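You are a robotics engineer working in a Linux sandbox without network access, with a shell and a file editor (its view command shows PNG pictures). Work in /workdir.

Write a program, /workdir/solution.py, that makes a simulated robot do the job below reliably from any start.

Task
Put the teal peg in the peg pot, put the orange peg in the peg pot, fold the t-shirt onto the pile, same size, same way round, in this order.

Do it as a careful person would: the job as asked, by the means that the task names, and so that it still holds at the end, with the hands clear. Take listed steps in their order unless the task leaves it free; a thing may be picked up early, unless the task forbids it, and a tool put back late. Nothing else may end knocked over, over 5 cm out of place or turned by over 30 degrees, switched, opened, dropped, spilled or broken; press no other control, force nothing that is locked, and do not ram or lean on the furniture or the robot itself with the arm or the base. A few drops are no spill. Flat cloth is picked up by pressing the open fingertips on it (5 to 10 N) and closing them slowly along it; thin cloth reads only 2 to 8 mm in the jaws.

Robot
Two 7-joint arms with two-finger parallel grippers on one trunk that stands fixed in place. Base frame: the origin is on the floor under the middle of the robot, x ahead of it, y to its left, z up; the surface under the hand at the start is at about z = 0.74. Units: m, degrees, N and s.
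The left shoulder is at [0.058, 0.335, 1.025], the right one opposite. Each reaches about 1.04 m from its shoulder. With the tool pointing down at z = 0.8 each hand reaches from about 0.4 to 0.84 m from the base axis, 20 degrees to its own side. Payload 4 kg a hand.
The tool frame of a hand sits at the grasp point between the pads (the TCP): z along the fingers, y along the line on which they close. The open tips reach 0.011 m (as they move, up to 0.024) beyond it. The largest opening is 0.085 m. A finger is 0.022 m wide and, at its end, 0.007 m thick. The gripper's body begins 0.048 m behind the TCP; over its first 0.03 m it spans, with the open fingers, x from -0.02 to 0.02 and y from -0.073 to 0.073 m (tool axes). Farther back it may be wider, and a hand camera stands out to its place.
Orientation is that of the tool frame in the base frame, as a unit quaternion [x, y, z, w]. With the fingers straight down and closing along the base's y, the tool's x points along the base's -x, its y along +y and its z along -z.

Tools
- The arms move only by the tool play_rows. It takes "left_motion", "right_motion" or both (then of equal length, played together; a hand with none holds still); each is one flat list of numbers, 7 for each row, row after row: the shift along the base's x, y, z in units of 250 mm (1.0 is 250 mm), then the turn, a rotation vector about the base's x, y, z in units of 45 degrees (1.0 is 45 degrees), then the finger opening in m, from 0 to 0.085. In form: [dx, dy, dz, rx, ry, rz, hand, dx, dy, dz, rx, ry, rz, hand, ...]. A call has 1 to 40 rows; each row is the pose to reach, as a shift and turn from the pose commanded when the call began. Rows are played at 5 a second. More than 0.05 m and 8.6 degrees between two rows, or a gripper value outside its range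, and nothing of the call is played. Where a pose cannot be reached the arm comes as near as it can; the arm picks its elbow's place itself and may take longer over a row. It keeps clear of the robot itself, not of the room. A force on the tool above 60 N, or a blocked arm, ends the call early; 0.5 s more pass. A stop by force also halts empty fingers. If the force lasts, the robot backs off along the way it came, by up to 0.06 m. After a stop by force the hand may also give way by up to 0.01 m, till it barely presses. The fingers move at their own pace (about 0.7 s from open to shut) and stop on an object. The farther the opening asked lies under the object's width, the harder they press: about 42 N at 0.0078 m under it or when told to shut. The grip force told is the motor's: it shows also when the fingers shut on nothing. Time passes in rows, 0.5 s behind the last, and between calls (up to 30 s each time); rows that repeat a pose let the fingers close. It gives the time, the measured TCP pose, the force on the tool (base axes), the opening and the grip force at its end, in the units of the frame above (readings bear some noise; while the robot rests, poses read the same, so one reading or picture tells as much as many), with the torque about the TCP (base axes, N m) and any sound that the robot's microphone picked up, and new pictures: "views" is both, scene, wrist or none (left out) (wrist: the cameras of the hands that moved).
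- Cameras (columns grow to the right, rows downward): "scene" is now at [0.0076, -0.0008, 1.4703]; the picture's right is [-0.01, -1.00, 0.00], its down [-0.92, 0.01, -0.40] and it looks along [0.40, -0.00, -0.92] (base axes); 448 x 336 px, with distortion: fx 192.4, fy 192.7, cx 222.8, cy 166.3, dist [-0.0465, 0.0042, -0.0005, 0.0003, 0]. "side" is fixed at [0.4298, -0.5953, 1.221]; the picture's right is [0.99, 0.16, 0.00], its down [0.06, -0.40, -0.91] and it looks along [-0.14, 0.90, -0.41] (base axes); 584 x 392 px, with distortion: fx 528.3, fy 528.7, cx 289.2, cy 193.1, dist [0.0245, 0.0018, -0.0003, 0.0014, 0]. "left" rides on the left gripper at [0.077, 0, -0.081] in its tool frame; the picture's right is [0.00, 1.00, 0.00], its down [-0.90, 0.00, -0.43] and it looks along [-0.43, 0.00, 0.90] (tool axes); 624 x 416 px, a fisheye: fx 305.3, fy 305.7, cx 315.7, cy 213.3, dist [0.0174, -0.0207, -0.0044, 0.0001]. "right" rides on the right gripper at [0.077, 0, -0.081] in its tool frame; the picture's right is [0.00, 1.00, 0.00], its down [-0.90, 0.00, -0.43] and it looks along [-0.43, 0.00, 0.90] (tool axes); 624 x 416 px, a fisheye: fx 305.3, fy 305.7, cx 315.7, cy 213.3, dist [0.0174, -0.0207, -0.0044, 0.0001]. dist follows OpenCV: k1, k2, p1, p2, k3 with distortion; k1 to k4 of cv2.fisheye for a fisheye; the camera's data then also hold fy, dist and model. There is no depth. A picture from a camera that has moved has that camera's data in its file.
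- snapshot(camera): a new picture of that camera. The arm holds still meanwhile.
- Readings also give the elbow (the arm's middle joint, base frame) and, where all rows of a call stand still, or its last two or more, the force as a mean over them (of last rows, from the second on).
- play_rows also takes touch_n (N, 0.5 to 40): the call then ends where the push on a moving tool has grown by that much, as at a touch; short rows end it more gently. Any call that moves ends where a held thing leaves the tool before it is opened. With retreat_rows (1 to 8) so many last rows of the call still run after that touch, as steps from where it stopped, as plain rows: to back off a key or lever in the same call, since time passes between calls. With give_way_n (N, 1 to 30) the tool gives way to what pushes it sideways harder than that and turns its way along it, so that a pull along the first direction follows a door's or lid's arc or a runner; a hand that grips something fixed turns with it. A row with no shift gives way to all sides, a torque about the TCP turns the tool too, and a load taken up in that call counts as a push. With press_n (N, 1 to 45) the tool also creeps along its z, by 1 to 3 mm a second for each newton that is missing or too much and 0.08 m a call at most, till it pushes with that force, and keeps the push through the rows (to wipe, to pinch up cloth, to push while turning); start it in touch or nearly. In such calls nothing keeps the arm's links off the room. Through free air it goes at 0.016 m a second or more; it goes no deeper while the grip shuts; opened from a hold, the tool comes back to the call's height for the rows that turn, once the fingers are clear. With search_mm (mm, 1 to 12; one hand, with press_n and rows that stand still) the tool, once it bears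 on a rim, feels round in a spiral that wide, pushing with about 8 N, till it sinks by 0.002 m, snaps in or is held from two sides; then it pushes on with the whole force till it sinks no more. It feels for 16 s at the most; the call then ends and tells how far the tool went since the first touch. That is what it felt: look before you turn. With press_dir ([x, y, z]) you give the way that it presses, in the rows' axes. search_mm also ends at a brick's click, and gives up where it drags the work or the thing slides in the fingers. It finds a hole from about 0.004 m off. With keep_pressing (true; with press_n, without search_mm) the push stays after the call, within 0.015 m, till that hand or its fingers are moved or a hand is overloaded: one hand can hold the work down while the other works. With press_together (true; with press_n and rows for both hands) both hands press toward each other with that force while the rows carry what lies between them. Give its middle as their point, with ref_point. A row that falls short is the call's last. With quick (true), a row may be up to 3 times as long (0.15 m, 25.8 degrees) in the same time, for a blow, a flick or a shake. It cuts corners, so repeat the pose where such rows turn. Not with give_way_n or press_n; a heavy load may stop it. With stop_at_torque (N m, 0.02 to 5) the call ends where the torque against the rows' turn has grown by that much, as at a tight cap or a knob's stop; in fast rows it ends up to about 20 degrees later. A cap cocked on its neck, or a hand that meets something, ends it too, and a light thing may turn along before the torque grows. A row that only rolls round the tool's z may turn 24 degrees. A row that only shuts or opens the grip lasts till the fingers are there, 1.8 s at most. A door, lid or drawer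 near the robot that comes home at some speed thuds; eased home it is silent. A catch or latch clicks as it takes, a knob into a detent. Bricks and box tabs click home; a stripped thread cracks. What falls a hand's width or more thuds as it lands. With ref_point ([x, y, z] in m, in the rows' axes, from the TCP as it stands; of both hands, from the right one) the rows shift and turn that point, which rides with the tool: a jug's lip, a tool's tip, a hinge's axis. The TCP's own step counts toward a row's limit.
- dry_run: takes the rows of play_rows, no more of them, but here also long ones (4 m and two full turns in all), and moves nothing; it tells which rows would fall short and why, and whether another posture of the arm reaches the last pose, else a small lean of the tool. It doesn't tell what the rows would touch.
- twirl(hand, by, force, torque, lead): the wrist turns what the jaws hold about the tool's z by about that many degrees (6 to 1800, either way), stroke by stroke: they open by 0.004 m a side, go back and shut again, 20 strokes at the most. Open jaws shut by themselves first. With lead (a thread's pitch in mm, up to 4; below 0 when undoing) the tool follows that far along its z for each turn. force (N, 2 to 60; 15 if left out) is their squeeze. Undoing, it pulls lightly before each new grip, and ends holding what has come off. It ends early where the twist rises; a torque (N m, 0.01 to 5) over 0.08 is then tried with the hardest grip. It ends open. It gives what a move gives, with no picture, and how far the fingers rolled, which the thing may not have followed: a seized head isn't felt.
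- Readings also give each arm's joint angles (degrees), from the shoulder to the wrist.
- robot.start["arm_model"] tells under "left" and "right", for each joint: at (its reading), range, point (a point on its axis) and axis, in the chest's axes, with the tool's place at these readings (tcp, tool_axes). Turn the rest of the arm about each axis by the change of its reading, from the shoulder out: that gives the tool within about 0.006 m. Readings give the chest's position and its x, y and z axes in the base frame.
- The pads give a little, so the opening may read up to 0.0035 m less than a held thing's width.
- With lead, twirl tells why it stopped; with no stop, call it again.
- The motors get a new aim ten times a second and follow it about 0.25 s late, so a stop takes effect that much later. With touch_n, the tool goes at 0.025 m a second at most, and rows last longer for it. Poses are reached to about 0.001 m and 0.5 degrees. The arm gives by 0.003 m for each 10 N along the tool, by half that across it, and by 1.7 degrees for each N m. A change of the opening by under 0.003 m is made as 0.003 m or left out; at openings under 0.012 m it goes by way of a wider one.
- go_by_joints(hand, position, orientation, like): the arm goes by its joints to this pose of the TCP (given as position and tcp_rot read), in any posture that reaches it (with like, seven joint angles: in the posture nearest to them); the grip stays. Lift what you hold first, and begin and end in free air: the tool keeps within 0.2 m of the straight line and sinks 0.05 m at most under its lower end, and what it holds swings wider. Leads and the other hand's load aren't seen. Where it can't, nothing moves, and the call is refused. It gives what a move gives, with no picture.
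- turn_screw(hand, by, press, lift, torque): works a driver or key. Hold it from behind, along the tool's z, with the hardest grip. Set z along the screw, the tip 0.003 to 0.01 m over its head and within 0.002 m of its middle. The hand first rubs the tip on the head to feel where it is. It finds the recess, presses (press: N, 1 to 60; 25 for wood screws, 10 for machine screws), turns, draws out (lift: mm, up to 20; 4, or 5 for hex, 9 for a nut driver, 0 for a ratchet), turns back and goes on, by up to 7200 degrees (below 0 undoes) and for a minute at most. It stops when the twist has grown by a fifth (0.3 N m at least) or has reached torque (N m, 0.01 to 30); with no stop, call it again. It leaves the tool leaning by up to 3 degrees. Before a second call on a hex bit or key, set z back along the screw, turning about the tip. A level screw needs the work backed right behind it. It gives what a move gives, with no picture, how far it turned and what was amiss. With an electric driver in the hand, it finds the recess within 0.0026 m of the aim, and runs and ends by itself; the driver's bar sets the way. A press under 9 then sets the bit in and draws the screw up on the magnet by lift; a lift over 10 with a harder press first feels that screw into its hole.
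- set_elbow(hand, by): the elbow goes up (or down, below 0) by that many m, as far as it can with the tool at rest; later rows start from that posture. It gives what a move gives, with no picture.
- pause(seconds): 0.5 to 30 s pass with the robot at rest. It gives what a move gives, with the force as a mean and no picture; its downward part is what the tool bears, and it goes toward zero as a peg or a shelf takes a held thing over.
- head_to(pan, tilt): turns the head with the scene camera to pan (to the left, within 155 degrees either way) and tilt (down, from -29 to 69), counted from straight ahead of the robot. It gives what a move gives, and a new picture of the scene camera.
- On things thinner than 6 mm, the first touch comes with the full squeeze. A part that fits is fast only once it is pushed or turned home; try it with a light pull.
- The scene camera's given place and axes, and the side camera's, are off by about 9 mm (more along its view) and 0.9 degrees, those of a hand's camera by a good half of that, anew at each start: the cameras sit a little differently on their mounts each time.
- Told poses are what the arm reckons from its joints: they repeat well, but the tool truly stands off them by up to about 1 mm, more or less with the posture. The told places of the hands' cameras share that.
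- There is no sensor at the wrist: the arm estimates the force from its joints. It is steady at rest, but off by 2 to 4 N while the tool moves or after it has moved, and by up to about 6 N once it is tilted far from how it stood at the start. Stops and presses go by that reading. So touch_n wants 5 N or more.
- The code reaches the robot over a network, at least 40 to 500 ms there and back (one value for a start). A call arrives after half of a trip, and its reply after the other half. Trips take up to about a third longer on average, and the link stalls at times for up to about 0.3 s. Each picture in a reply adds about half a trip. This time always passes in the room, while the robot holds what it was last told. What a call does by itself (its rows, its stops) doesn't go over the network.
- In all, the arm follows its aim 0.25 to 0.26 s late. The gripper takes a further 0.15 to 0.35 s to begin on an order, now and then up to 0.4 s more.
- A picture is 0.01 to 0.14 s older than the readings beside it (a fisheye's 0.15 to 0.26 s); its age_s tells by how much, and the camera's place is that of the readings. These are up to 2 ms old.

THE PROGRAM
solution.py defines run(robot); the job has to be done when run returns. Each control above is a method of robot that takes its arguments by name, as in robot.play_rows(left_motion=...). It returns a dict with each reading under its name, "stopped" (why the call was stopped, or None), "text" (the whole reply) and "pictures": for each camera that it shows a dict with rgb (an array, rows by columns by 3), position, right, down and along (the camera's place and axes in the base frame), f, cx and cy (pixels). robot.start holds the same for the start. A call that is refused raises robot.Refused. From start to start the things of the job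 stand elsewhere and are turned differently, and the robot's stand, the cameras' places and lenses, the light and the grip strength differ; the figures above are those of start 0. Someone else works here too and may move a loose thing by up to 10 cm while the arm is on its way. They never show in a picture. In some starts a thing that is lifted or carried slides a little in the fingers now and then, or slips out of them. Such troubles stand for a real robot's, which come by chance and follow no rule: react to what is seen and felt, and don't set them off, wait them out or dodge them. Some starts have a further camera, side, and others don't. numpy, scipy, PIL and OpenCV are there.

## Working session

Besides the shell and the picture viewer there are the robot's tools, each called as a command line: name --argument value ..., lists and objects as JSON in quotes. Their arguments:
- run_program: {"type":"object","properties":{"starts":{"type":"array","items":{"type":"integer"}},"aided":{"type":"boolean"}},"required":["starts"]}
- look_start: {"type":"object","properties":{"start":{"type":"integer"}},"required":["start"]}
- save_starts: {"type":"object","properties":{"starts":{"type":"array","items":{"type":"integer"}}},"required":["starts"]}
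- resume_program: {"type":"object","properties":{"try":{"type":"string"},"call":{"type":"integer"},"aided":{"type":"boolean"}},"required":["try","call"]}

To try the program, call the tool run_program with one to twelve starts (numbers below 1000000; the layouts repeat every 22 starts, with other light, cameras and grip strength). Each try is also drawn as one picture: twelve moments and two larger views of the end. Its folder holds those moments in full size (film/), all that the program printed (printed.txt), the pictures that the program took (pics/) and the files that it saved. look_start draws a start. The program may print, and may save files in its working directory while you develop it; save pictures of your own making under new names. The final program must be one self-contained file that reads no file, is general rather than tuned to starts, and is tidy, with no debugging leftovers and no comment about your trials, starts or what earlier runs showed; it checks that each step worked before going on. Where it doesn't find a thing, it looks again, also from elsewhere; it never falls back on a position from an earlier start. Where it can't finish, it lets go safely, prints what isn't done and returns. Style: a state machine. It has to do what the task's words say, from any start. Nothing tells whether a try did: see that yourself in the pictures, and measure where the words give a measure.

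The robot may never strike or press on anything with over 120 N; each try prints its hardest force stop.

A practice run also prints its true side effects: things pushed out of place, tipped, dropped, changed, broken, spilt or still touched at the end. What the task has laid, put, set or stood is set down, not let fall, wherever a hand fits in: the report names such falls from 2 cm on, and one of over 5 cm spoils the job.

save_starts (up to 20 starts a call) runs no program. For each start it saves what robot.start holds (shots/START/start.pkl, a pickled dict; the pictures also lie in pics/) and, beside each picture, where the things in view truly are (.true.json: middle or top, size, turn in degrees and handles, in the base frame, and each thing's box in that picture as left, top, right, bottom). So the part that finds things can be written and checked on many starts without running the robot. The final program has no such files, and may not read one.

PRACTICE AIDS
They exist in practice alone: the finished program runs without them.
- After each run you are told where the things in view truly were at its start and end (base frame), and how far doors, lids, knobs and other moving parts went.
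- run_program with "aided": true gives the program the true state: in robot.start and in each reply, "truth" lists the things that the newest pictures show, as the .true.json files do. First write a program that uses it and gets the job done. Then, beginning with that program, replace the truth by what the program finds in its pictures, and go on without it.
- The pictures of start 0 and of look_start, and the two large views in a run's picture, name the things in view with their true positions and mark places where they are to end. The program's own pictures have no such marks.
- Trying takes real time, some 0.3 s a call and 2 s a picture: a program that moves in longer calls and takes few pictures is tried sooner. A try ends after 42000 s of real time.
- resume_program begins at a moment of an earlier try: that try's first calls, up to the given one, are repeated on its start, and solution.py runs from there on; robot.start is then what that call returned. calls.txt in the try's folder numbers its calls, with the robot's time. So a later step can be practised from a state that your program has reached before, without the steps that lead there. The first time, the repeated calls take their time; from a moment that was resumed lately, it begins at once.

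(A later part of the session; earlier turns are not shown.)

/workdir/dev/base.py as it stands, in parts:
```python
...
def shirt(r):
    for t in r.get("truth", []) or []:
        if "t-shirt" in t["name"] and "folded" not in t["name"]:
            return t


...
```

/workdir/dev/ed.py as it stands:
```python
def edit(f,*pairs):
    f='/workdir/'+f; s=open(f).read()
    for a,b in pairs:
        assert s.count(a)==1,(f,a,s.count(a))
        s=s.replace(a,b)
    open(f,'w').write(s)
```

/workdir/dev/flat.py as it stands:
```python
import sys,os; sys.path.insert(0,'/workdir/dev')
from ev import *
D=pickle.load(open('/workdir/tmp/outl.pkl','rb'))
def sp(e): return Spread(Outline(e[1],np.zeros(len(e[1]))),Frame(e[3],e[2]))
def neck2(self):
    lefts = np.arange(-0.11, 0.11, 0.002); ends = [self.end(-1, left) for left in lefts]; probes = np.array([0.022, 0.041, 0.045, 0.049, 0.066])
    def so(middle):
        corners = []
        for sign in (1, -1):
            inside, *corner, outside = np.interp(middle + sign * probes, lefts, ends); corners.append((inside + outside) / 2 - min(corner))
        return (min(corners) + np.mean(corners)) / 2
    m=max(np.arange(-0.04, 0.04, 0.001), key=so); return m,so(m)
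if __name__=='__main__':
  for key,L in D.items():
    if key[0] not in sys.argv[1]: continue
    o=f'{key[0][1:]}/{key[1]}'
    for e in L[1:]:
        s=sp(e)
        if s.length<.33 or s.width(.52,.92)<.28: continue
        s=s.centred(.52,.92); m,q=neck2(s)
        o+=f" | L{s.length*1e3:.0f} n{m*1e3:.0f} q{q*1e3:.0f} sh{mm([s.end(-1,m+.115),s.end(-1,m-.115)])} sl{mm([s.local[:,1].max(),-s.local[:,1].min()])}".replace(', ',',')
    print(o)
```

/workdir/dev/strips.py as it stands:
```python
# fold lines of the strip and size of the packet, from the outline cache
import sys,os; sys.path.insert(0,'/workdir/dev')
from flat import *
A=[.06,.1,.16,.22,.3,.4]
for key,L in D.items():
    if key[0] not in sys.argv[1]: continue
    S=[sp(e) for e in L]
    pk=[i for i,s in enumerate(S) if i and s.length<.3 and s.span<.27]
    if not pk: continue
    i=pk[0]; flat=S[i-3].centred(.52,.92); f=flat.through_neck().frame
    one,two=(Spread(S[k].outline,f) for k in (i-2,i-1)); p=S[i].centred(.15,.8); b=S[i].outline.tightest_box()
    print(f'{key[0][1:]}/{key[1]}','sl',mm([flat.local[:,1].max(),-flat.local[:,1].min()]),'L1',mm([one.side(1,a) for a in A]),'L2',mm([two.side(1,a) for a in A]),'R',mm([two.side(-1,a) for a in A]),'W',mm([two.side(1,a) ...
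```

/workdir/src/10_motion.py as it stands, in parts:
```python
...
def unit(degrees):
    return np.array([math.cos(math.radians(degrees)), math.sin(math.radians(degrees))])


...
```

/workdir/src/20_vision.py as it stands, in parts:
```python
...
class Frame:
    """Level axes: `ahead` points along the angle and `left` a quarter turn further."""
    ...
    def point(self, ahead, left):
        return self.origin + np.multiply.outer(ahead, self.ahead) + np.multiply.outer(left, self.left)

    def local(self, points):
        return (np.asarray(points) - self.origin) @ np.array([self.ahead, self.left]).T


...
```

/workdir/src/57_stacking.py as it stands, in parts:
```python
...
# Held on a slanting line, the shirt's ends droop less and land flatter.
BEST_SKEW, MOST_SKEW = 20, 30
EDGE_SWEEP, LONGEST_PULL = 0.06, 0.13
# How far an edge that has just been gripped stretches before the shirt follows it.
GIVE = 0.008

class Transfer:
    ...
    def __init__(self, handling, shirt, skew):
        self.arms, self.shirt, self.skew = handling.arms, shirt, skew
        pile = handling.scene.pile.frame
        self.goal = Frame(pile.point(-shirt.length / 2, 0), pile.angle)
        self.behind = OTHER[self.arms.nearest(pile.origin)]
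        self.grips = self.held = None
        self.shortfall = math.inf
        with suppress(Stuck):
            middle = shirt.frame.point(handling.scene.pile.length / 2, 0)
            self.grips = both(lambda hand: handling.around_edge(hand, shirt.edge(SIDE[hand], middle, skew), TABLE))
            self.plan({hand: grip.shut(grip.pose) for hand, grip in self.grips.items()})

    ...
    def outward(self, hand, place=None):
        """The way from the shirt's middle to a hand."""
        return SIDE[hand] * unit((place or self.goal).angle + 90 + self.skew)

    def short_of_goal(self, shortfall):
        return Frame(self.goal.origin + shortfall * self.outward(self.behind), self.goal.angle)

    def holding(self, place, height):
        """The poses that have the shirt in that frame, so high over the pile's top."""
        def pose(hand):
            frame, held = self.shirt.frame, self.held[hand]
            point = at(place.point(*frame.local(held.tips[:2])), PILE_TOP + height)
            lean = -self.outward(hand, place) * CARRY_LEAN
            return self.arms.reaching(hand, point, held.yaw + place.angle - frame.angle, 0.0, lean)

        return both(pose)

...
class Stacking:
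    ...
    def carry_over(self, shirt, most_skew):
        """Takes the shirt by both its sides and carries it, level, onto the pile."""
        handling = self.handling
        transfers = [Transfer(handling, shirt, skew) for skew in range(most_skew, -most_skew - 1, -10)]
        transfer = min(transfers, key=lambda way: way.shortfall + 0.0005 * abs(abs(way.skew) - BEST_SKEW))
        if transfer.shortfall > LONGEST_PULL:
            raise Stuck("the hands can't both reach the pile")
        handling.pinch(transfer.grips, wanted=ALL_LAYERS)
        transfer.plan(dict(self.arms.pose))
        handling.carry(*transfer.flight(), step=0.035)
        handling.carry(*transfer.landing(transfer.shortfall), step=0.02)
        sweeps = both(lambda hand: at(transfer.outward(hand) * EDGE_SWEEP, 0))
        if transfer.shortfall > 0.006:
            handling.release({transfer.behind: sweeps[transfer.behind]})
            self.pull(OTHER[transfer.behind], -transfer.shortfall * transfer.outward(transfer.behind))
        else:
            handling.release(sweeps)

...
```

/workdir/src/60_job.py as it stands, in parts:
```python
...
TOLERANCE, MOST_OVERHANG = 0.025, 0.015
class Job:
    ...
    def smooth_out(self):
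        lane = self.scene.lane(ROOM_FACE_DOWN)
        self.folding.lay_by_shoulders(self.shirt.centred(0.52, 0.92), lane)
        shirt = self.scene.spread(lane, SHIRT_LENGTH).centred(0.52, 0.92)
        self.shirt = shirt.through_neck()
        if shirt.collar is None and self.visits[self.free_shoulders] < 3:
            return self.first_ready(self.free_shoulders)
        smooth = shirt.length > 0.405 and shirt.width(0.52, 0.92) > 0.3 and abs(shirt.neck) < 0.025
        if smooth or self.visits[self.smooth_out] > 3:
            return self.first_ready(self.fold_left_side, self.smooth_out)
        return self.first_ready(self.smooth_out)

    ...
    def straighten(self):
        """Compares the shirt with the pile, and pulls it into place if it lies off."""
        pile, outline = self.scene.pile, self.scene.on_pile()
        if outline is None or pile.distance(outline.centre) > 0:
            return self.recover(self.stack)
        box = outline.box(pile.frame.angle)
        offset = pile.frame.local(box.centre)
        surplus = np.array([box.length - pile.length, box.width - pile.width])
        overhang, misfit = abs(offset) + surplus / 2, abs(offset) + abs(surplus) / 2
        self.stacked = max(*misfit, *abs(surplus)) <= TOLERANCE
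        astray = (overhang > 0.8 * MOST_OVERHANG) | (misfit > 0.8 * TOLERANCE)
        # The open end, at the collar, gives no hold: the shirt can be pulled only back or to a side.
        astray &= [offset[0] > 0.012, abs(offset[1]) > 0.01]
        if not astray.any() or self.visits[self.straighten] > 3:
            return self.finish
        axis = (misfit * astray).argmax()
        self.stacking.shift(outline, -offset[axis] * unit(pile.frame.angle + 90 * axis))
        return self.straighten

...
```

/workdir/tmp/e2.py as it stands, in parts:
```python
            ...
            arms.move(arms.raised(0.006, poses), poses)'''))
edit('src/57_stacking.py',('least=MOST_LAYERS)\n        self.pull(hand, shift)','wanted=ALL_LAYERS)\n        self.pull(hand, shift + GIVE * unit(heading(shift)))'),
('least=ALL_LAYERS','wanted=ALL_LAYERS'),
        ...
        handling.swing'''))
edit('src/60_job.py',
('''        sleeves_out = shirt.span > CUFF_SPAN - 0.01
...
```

View /workdir/tmp/a.png

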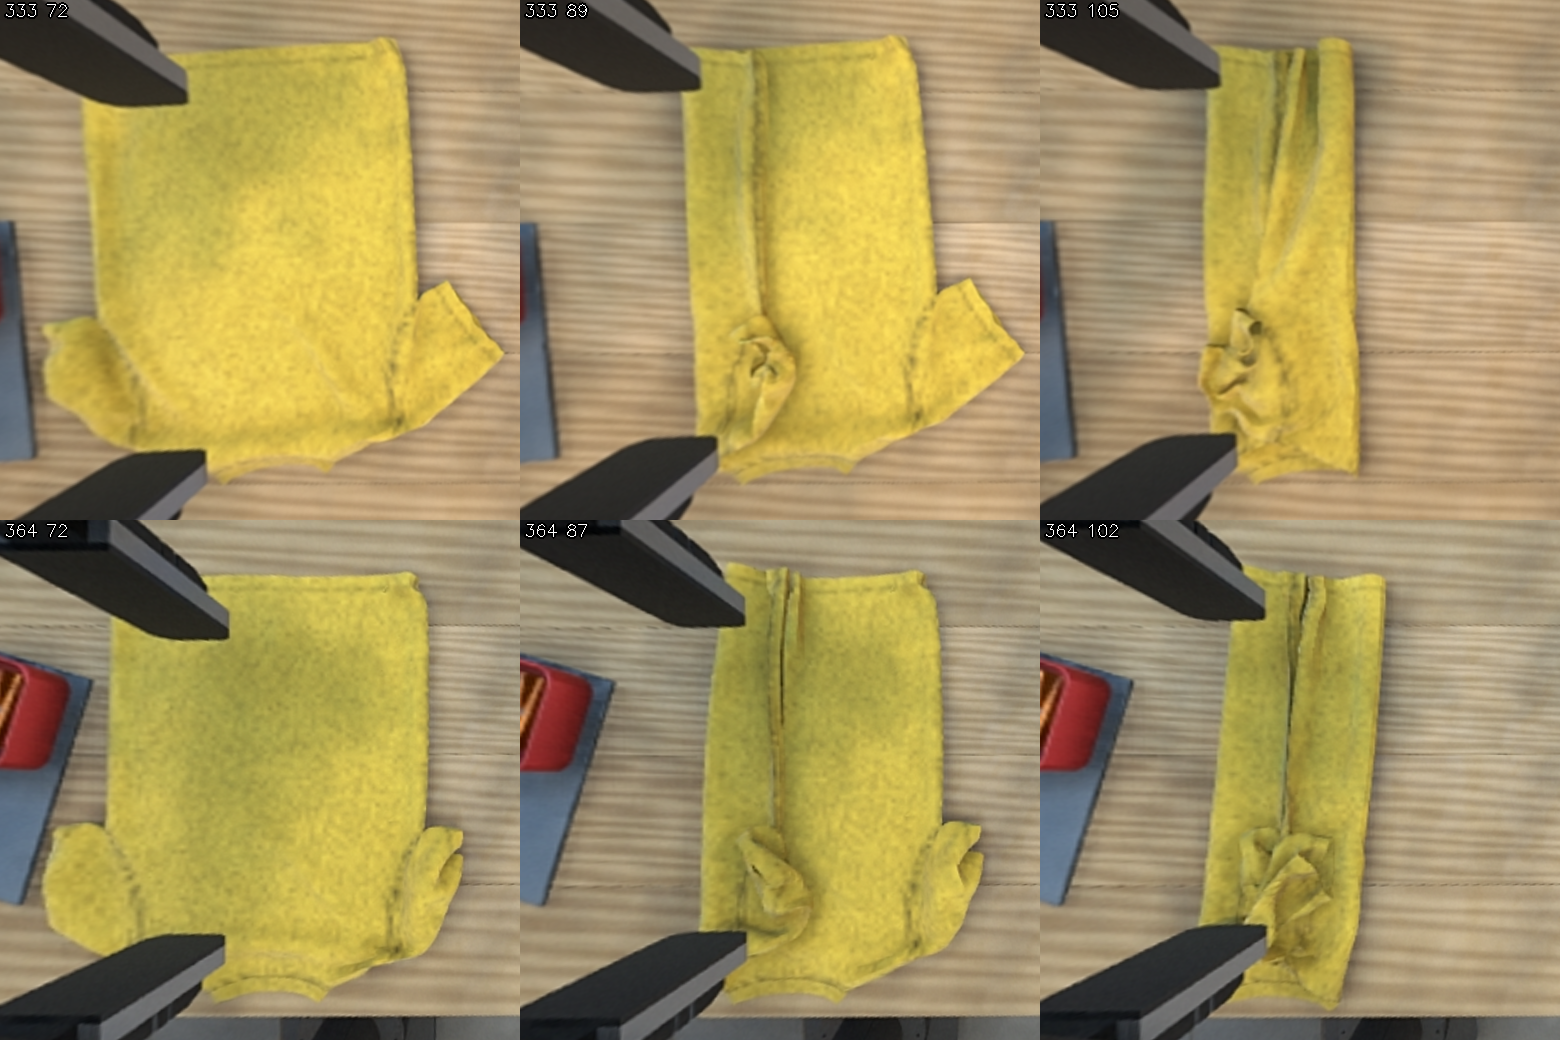

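```bash
cd /workdir; ls old; for d in old/src_*; do echo $d; grep -h -A3 "release({own" $d/*.py | head -4; done; ls runs | sed 's/_.*//' | sort | uniq -c | tr '\n' ' '
```

```text
foot_014.py
solution_017.py
src_009
src_012
src_013
src_014
src_016
src_017
src_019
src_022
src_023
src_1
old/src_009
old/src_012
                handling.release({own: at(-side * frame.left * 0.03, 0), across: at(-side * frame.left * P["cuff_sweep"], 0)})
            else:
                handling.let_go({across: PINCH_OPENING})
        arms.move({**arms.rising([own], 0.92),
old/src_013
                handling.release({own: at(-side * frame.left * 0.03, 0), across: at(-side * frame.left * P["cuff_sweep"], 0)})
            else:
                handling.let_go({across: PINCH_OPENING})
        arms.move({**arms.rising([own], 0.92),
old/src_014
                handling.release({own: at(-side * frame.left * 0.03, 0), across: at(-side * frame.left * P["cuff_sweep"], 0)})
            else:
                handling.let_go({across: PINCH_OPENING})
        arms.move({**arms.rising([own], 0.92),
old/src_016
        handling.release({own: at(-side * frame.left * HEM_SWEEP, 0), across: at(-side * frame.left * 0.03, 0)})
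        home = at(frame.point(sleeve, -side * 0.1), TABLE + 0.1)
        arms.move({**arms.rising([own], 0.92), across: arms.reaching(across, home, leaning.yaw, PINCH_OPENING, leaning.lean / 2)})

old/src_017
        handling.release({own: at(-side * frame.left * 0.04, 0), across: at(-side * frame.left * 0.03, 0)})
        home = at(frame.point(sleeve, -side * 0.1), TABLE + 0.1)
        arms.move({across: arms.reaching(across, home, leaning.yaw, PINCH_OPENING, leaning.lean / 2),
                   **arms.rising([own], 0.92)})
old/src_019
        handling.release({own: at(-side * frame.left * 0.04, 0), across: at(-side * frame.left * 0.03, 0)})
        home = at(frame.point(sleeve, -side * 0.1), TABLE + 0.1)
        arms.move({across: arms.reaching(across, home, leaning.yaw, PINCH_OPENING, leaning.lean / 2),
                   **arms.rising([own], 0.92)})
old/src_022
        handling.release({own: at(-side * frame.left * 0.04, 0), across: at(-side * frame.left * 0.03, 0)})
        home = at(frame.point(sleeve, -side * 0.1), TABLE + 0.1)
        arms.move({across: arms.reaching(across, home, leaning.yaw, PINCH_OPENING, leaning.lean / 2),
                   **arms.rising([own], 0.92)})
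old/src_023
        handling.release({own: at(-side * frame.left * 0.04, 0), across: at(-side * frame.left * 0.03, 0)})
        home = at(frame.point(sleeve, -side * 0.1), TABLE + 0.1)
        arms.move({across: arms.reaching(across, home, leaning.yaw, PINCH_OPENING, leaning.lean / 2),
                   **arms.rising([own], 0.92)})
old/src_1
      1 002       1 004       4 005      12 006      12 007      12 008      12 009       1 010       1 011      12 012      12 013      12 014       1 015      12 016      12 017       1 018      12 019       1 020       1 021      12 022      12 023 
```

```bash
cd /workdir; python dev/strips.py 016,017,019 | cut -c1-170
```

```text
16/100 sl [203, 203] L1 [86, 88, 84, 84, 76, 62] L2 [89, 92, 87, 90, 91, 94] R [97, 94, 88, 83, 76, 65] W [185, 186, 175, 172, 167, 159] pk [230, 180, 175, 178]
16/81 sl [218, 250] L1 [95, 93, 89, 89, 89, 87] L2 [93, 89, 84, 80, 80, 78] R [76, 79, 81, 83, 86, 86] W [169, 168, 165, 163, 166, 163] pk [229, 176, 174, 176]
16/84 sl [233, 228] L1 [86, 88, 83, 85, 82, 74] L2 [85, 87, 83, 83, 84, 87] R [77, 79, 79, 77, 77, 78] W [162, 166, 162, 160, 162, 164] pk [217, 172, 170, 172]
16/88 sl [243, 225] L1 [78, 83, 80, 85, 90, 88] L2 [75, 80, 76, 78, 83, 83] R [82, 86, 87, 88, 91, 91] W [157, 167, 163, 166, 174, 174] pk [238, 182, 180, 182]
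16/89 sl [214, 223] L1 [95, 94, 90, 90, 90, 88] L2 [95, 94, 90, 91, 93, 101] R [77, 79, 76, 73, 70, 56] W [172, 173, 166, 165, 163, 158] pk [230, 171, 168, 171]
16/90 sl [209, 210] L1 [90, 90, 87, 86, 86, 79] L2 [91, 91, 86, 84, 85, 79] R [78, 81, 79, 82, 80, 78] W [169, 172, 165, 166, 165, 157] pk [231, 185, 178, 185]
16/91 sl [237, 236] L1 [97, 97, 90, 87, 80, 63] L2 [97, 97, 90, 87, 86, 82] R [87, 89, 88, 88, 85, 76] W [185, 187, 178, 175, 171, 158] pk [237, 191, 181, 191]
16/92 sl [188, 239] L1 [78, 85, 87, 89, 86, 80] L2 [79, 85, 85, 88, 90, 92] R [75, 78, 77, 78, 76, 73] W [154, 163, 162, 166, 166, 165] pk [230, 176, 173, 176]
16/94 sl [225, 215] L1 [89, 86, 82, 84, 85, 77] L2 [87, 85, 78, 79, 83, 77] R [80, 83, 84, 82, 82, 78] W [167, 168, 162, 161, 166, 155] pk [224, 173, 171, 174]
16/96 sl [235, 236] L1 [98, 97, 92, 89, 84, 69] L2 [96, 95, 90, 91, 93, 96] R [78, 83, 84, 82, 76, 64] W [174, 178, 174, 172, 169, 159] pk [229, 181, 177, 180]
16/98 sl [214, 244] L1 [79, 84, 84, 88, 89, 87] L2 [80, 82, 78, 81, 82, 80] R [78, 81, 83, 87, 90, 96] W [158, 163, 162, 168, 172, 177] pk [233, 183, 181, 183]
16/99 sl [243, 245] L1 [81, 82, 83, 83, 82, 75] L2 [73, 76, 74, 74, 74, 70] R [76, 80, 80, 81, 81, 78] W [150, 155, 154, 155, 156, 148] pk [229, 164, 162, 164]
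17/200 sl [217, 233] L1 [99, 100, 95, 97, 98, 94] L2 [97, 101, 96, 96, 95, 88] R [86, 89, 87, 85, 82, 79] W [183, 190, 183, 181, 177, 167] pk [234, 196, 183, 196]
17/201 sl [223, 240] L1 [83, 89, 89, 89, 86, 77] L2 [84, 87, 87, 88, 92, 95] R [76, 80, 81, 79, 77, 68] W [159, 167, 168, 168, 169, 163] pk [230, 175, 171, 174]
17/202 sl [207, 234] L1 [95, 93, 89, 91, 90, 83] L2 [94, 94, 86, 90, 90, 91] R [87, 88, 89, 89, 83, 76] W [181, 182, 175, 179, 174, 168] pk [237, 194, 186, 194]
17/203 sl [240, 223] L1 [94, 96, 94, 93, 92, 90] L2 [91, 94, 91, 90, 92, 94] R [70, 75, 75, 75, 75, 72] W [161, 169, 166, 165, 168, 166] pk [227, 179, 175, 178]
17/204 sl [224, 237] L1 [88, 87, 77, 80, 87, 88] L2 [88, 88, 79, 78, 84, 88] R [101, 104, 101, 100, 93, 78] W [190, 192, 180, 179, 177, 166] pk [219, 203, 196, 203]
17/205 sl [233, 217] L1 [98, 97, 94, 95, 94, 89] L2 [97, 96, 93, 93, 92, 86] R [82, 81, 81, 82, 83, 83] W [179, 177, 174, 175, 175, 169] pk [226, 183, 178, 183]
17/206 sl [205, 236] L1 [98, 98, 94, 95, 90, 86] L2 [98, 98, 91, 94, 89, 91] R [78, 81, 80, 82, 79, 75] W [176, 179, 171, 176, 168, 165] pk [229, 183, 174, 183]
17/207 sl [205, 228] L1 [93, 96, 95, 97, 91, 83] L2 [91, 97, 94, 98, 95, 96] R [75, 77, 76, 76, 74, 65] W [166, 174, 171, 174, 169, 161] pk [248, 184, 176, 183]
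17/208 sl [210, 230] L1 [90, 91, 90, 91, 90, 74] L2 [90, 91, 88, 91, 93, 92] R [85, 88, 80, 77, 70, 60] W [175, 179, 167, 168, 163, 151] pk [236, 180, 171, 177]
17/209 sl [218, 202] L1 [104, 101, 96, 97, 91, 82] L2 [101, 100, 92, 92, 89, 88] R [76, 79, 79, 80, 83, 80] W [177, 178, 171, 172, 172, 167] pk [231, 178, 176, 178]
17/211 sl [207, 246] L1 [88, 92, 89, 90, 88, 83] L2 [85, 93, 88, 89, 90, 92] R [88, 87, 85, 80, 79, 75] W [173, 180, 172, 170, 169, 167] pk [238, 183, 181, 183]
19/200 sl [186, 235] L1 [85, 89, 89, 90, 89, 84] L2 [84, 87, 86, 86, 85, 83] R [85, 86, 85, 84, 83, 83] W [169, 174, 171, 171, 168, 166] pk [233, 175, 172, 175]
19/204 sl [222, 228] L1 [93, 92, 89, 91, 91, 86] L2 [93, 91, 88, 90, 90, 83] R [82, 85, 79, 81, 83, 82] W [176, 176, 167, 171, 173, 164] pk [221, 180, 177, 180]
19/210 sl [232, 228] L1 [90, 89, 83, 79, 74, 62] L2 [91, 90, 84, 81, 79, 77] R [77, 81, 87, 87, 88, 84] W [168, 171, 171, 169, 168, 160] pk [256, 194, 178, 198]
19/311 sl [214, 210] L1 [89, 90, 86, 84, 80, 69] L2 [85, 85, 80, 80, 79, 77] R [83, 86, 87, 85, 79, 65] W [168, 172, 167, 165, 158, 142] pk [231, 169, 164, 169]
19/313 sl [235, 217] L1 [76, 74, 73, 74, 80, 81] L2 [75, 73, 73, 71, 73, 72] R [91, 92, 92, 91, 92, 92] W [166, 165, 164, 162, 164, 164] pk [259, 180, 174, 181]
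19/317 sl [200, 212] L1 [84, 88, 89, 90, 84, 68] L2 [86, 89, 89, 89, 86, 76] R [66, 69, 68, 71, 71, 72] W [153, 159, 157, 160, 157, 148] pk [229, 166, 159, 165]
19/318 sl [219, 209] L1 [75, 76, 75, 77, 81, 87] L2 [76, 77, 74, 73, 77, 82] R [79, 88, 89, 90, 88, 86] W [155, 164, 162, 163, 164, 168] pk [218, 174, 169, 173]
19/319 sl [219, 209] L1 [79, 80, 79, 82, 82, 74] L2 [77, 77, 77, 78, 84, 87] R [83, 86, 85, 82, 80, 68] W [160, 163, 162, 160, 165, 155] pk [233, 177, 175, 176]
19/320 sl [241, 210] L1 [91, 94, 91, 91, 87, 74] L2 [87, 89, 84, 84, 85, 80] R [90, 88, 88, 88, 87, 79] W [178, 177, 172, 172, 172, 159] pk [241, 183, 177, 181]
19/326 sl [229, 246] L1 [75, 72, 73, 74, 76, 71] L2 [73, 70, 70, 69, 74, 78] R [90, 93, 97, 96, 94, 87] W [163, 163, 166, 165, 168, 165] pk [240, 173, 169, 172]
19/328 sl [232, 218] L1 [85, 87, 87, 88, 86, 74] L2 [84, 86, 85, 86, 87, 85] R [80, 80, 80, 79, 75, 67] W [164, 167, 165, 165, 162, 152] pk [238, 171, 167, 171]
19/329 sl [208, 224] L1 [75, 79, 82, 83, 79, 58] L2 [78, 81, 83, 87, 88, 81] R [97, 97, 93, 88, 82, 69] W [175, 178, 176, 175, 170, 150] pk [240, 192, 185, 192]
```

```bash
cd /workdir; python - <<'E'
import sys; sys.path.insert(0,'dev')
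from ed import edit
edit('src/60_job.py',
('smooth = shirt.length > 0.405 and','smooth = shirt.length > 0.425 and'),
('''        astray = (overhang > 0.8 * MOST_OVERHANG) | (misfit > 0.8 * TOLERANCE)
''','''        astray = (overhang > MOST_OVERHANG) | (misfit > 0.75 * TOLERANCE)
'''),
('''        astray &= [offset[0] > 0.012, abs(offset[1]) > 0.01]
''','''        astray &= [offset[0] > GIVE, abs(offset[1]) > GIVE]
'''))
edit('src/57_stacking.py',
('''BEST_SKEW, MOST_SKEW = 20, 30
''','''BEST_SKEW, MOST_SKEW = 20, 30
# The share of the skew by which the shirt turns in the hands.
SKEW_TURN = 0.125
'''),
('''        self.goal = Frame(pile.point(-shirt.length / 2, 0), pile.angle)
''','''        angle = pile.angle - SKEW_TURN * skew
        self.goal = Frame(pile.origin - shirt.length / 2 * unit(angle), angle)
'''),
('''    def holding(self, place, height):
''','''    def rest_of_way(self):
        """The pull that makes up for the shortfall; lengthwise it is kept short, as it draws that end out."""
        ahead, left = self.goal.local(self.short_of_goal(self.shortfall).origin)
        return self.goal.origin - self.goal.point(0.7 * ahead, left)

    def holding(self, place, height):
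'''),
('''-transfer.shortfall * transfer.outward(transfer.behind))''','''transfer.rest_of_way())'''))
E
cat src/*.py | awk 'length>120'; cat dev/fake2.py | head -60; time python dev/fake2.py "range(22)" 2>&1 | tail -30
```

```text
# offline stand-in: kinematics + flat rendering + scripted cloth
import sys,pickle,json,os,copy,io,contextlib,traceback
sys.path.insert(0,'/workdir/dev')
import numpy as np,cv2
from scipy.spatial.transform import Rotation as Rot
from kin import Kin
from base import heap_frame
H=('left','right')
def u(a): return np.array([np.cos(np.radians(a)),np.sin(np.radians(a))])
def place(o,a,P): P=np.asarray(P,float); return np.asarray(o)[:2]+P[:,:1]*u(a)+P[:,1:]*u(a+90)
def rect(o,a,l,w): return place(o,a,[(l/2,w/2),(-l/2,w/2),(-l/2,-w/2),(l/2,-w/2)])
def sym(h): return h+[(a,-l) for a,l in h[::-1]]
HEAP=[(0.008,0.117),(-0.04,0.115),(-0.09,0.095),(-0.09,0.07),(-0.11,0.02),(-0.09,-0.04),(-0.05,-0.08),(0,-0.105),(0.033,-0.111),(0.1,-0.04),(0.11,0.02),(0.09,0.05),(0.015,0.06)]
LAY1=sym([(-0.2,0.155),(0,0.155),(-0.005,0.215),(0.02,0.21),(0.075,0.135),(0.11,0.045)])
FLAT=sym([(0,0.045),(0.012,0.06),(0.042,0.135),(0.13,0.226),(0.195,0.17),(0.185,0.155),(0.435,0.155)])
def segd(a,b,c,d):
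    t=np.linspace(0,1,9)[:,None];P=a+(b-a)*t;v=d-c;s=np.clip((P-c)@v/max(v@v,1e-12),0,1)[:,None]
    return np.linalg.norm(P-c-s*v,axis=1).min()
PILES=pickle.load(open('/workdir/tmp/world.pkl','rb'))
class Fake:
    class Refused(Exception): pass
    def __init__(s,n):
        s.start=pickle.load(open(f'/workdir/shots/{n}/start.pkl','rb')); s.W=copy.deepcopy(PILES[n%22])
        s.K={h:Kin(s.start,h) for h in H}; s.q={h:s.K[h].q0.copy() for h in H}
        s.cmd={h:(np.array(s.start[h+'_position']),Rot.from_quat(s.start[h+'_tcp_rot'])) for h in H}
        s.g={h:0.085 for h in H}; s.held={h:None for h in H}; s.t=0; s.stage=0; s.awake=0; s.calls=0; s.npics=0
        s.cloth=place(*s.W['heap'],HEAP); s.cz=0.744; s.rays={}; s.tag=''; s.stat={}; s.info={}; s.head=s.start['head pan, tilt']
    def worst(s,k,v):
        d=s.stat.setdefault(s.tag,{}); 
        if v<d.get(k,9e9): d[k]=v; s.info[s.tag,k]=f"(c{s.calls} "+' '.join(f'{np.round(s.cmd[h][0],2)}' if k!='lim' else f'{np.degrees(s.q[h]).round().astype(int)}' for h in H)+')'
    def caps(s,h):
        p,R,_,P=s.K[h].fk(s.q[h]); z=R[:,2]; w=s.g[h]/2+0.025
        return [(P[1],P[3],.046),(P[3],P[5],.046),(P[5],p-.12*z,.046),(p-.12*z,p-.07*z,.038),(p-.05*z+R[:,1]*(w-.01),p-.05*z-R[:,1]*(w-.01),.02),(p-.04*z,p+.012*z,.012),(p+R@[.077,0,-.09],p+R@[.04,0,-.1],.02)]
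    def check(s):
        C={h:s.caps(h) for h in H}
        s.worst('arms',min(segd(a,b,c,d)-r-r2 for a,b,r in C['left'] for c,d,r2 in C['right']))
        for h in H:
            s.worst('lim',np.degrees(np.minimum(s.q[h]-s.K[h].lim[:,0],s.K[h].lim[:,1]-s.q[h])[[0,1,2,4,5,6]].min()))
            s.worst('-j3',-abs(np.degrees(s.q[h][2])))
            for i,(a,b,r) in enumerate(C[h][2:]):
                P=np.linspace(a,b,5)
                if i!=3: s.worst('table',P[:,2].min()-r-0.74)
                for k,(l,w,top) in (('pot',(.12,.1,.786)),('pile',(.26,.21,.791))):
                    if i==3 and (k=='pot' and 'peg' in s.tag or k=='pile' and s.tag.startswith('st')): continue
                    o,an=s.W[k]; L=np.abs((P[:,:2]-o)@np.array([u(an),u(an+90)]).T)-[l/2,w/2]
                    v=np.linalg.norm(np.maximum(np.c_[L,P[:,2]-top],0),axis=1).min()-r; s.worst(k,v)
                    if v<.003 and os.environ.get('W'): sys.stderr.write(f'{s.tag} {h} cap{i} {k} {v:.3f} tcp {s.cmd[h][0].round(3)} z {s.cmd[h][1].apply([0,0,1]).round(2)} x {s.cmd[h][1].apply([1,0,0]).round(2)}\n')
    def tips(s,h): return s.cmd[h][0]+s.cmd[h][1].apply([0,0,.024])
    def reply(s,cams,text=''):
        r={'stopped':None,'text':text,'time_s':round(s.t,1),'pictures':{}}; s.calls+=1
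        for h in H:
            r[h+'_position']=s.cmd[h][0].tolist(); r[h+'_tcp_rot']=s.cmd[h][1].as_quat().tolist(); r[h+'_wrist_force']=[0,0,0];r[h+'_grasp_force']=0
            r[h+'_gripper_width']=s.g[h] if s.g[h]>0 or not s.held[h] else (0.007 if s.held[h][0]=='cloth' else 0.0187); r[h+'_joint angles']=np.degrees(s.q[h]).round(1).tolist()
        if os.environ.get('V'): sys.stderr.write(f"{s.tag[:14]:14s} "+' | '.join(f"{np.round(s.cmd[h][0],2)} {np.degrees(s.q[h]).round().astype(int)}" for h in H)+'\n')
        for c in cams: r['pictures'][c]=s.render(c); s.npics+=1
        return r
    def render(s,c):
        p=dict(s.start['pictures'][c])
        if c=='scene':
            A=Rot.from_euler('ZY',[s.head[0],s.head[1]],degrees=True).as_matrix(); p['right'],p['down'],p['along']=-A[:,1],-A[:,2],A[:,0]
0 stage 7 t 258 awake 83 calls 97 pics 24  | short 0.0 skew 20
1 stage 7 t 256 awake 83 calls 96 pics 24  | short 0.0 skew 20
2 stage 7 t 259 awake 83 calls 97 pics 24  | short 0.0 skew 20
3 stage 7 t 266 awake 83 calls 98 pics 24  | short 0.0 skew 20
4 stage 7 t 260 awake 83 calls 96 pics 24  | short 0.0 skew 20
5 stage 7 t 255 awake 82 calls 95 pics 24 put_teal_peg:pot=0.00461(c14 [0.55 0.27 0.77] [ 0.35 -0.52  1.06]) | short 0.0 skew 20
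6 stage 7 t 261 awake 83 calls 98 pics 24 put_orange_peg:lim=5.1(c20 [  39   32  -12  139   45   25 -170] [-33   6   0  98   0  76   1]) | short 0.0 skew 20
7 stage 7 t 259 awake 83 calls 97 pics 24  | short 0.0 skew 20
8 stage 7 t 260 awake 83 calls 97 pics 24  | short 0.0 skew 20
9 stage 7 t 266 awake 82 calls 97 pics 24  | short 0.0 skew 20
10 stage 7 t 262 awake 84 calls 96 pics 24  | short 0.0 skew 20
11 stage 8 t 273 awake 89 calls 100 pics 24  | short 0.044 skew 30
12 stage 8 t 275 awake 90 calls 98 pics 24  | short 0.072 skew 30
13 stage 7 t 258 awake 83 calls 95 pics 24  | short 0.0 skew 20
14 stage 0 t 61 awake 0 calls 29 pics 9  | Giving up: the right hand can't reach [0.82 0.35 0.74]
Not done: the t-shirt isn't folded neatly on the pile
15 stage 8 t 273 awake 89 calls 100 pics 24  | short 0.02 skew 20
16 stage 7 t 258 awake 82 calls 95 pics 24  | short 0.0 skew 20
17 stage 7 t 266 awake 82 calls 96 pics 24  | short 0.0 skew 20
18 stage 7 t 264 awake 83 calls 97 pics 24  | short 0.0 skew 20
19 stage 7 t 260 awake 83 calls 97 pics 24  | short 0.0 skew 20
20 stage 7 t 263 awake 83 calls 96 pics 24  | short 0.0 skew 30
21 stage 7 t 269 awake 83 calls 96 pics 24  | short 0.0 skew 20
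real	1m32.109s
user	2m54.681s
sys	0m2.480s
```

```bash
cd /workdir; cat src/*.py > solution.py; cp -r src old/src_024; python -c "import ast;ast.parse(open('solution.py').read())"; python -m pyflakes solution.py 2>&1 | head
```

```text
python3.13: No module named pyflakes
```

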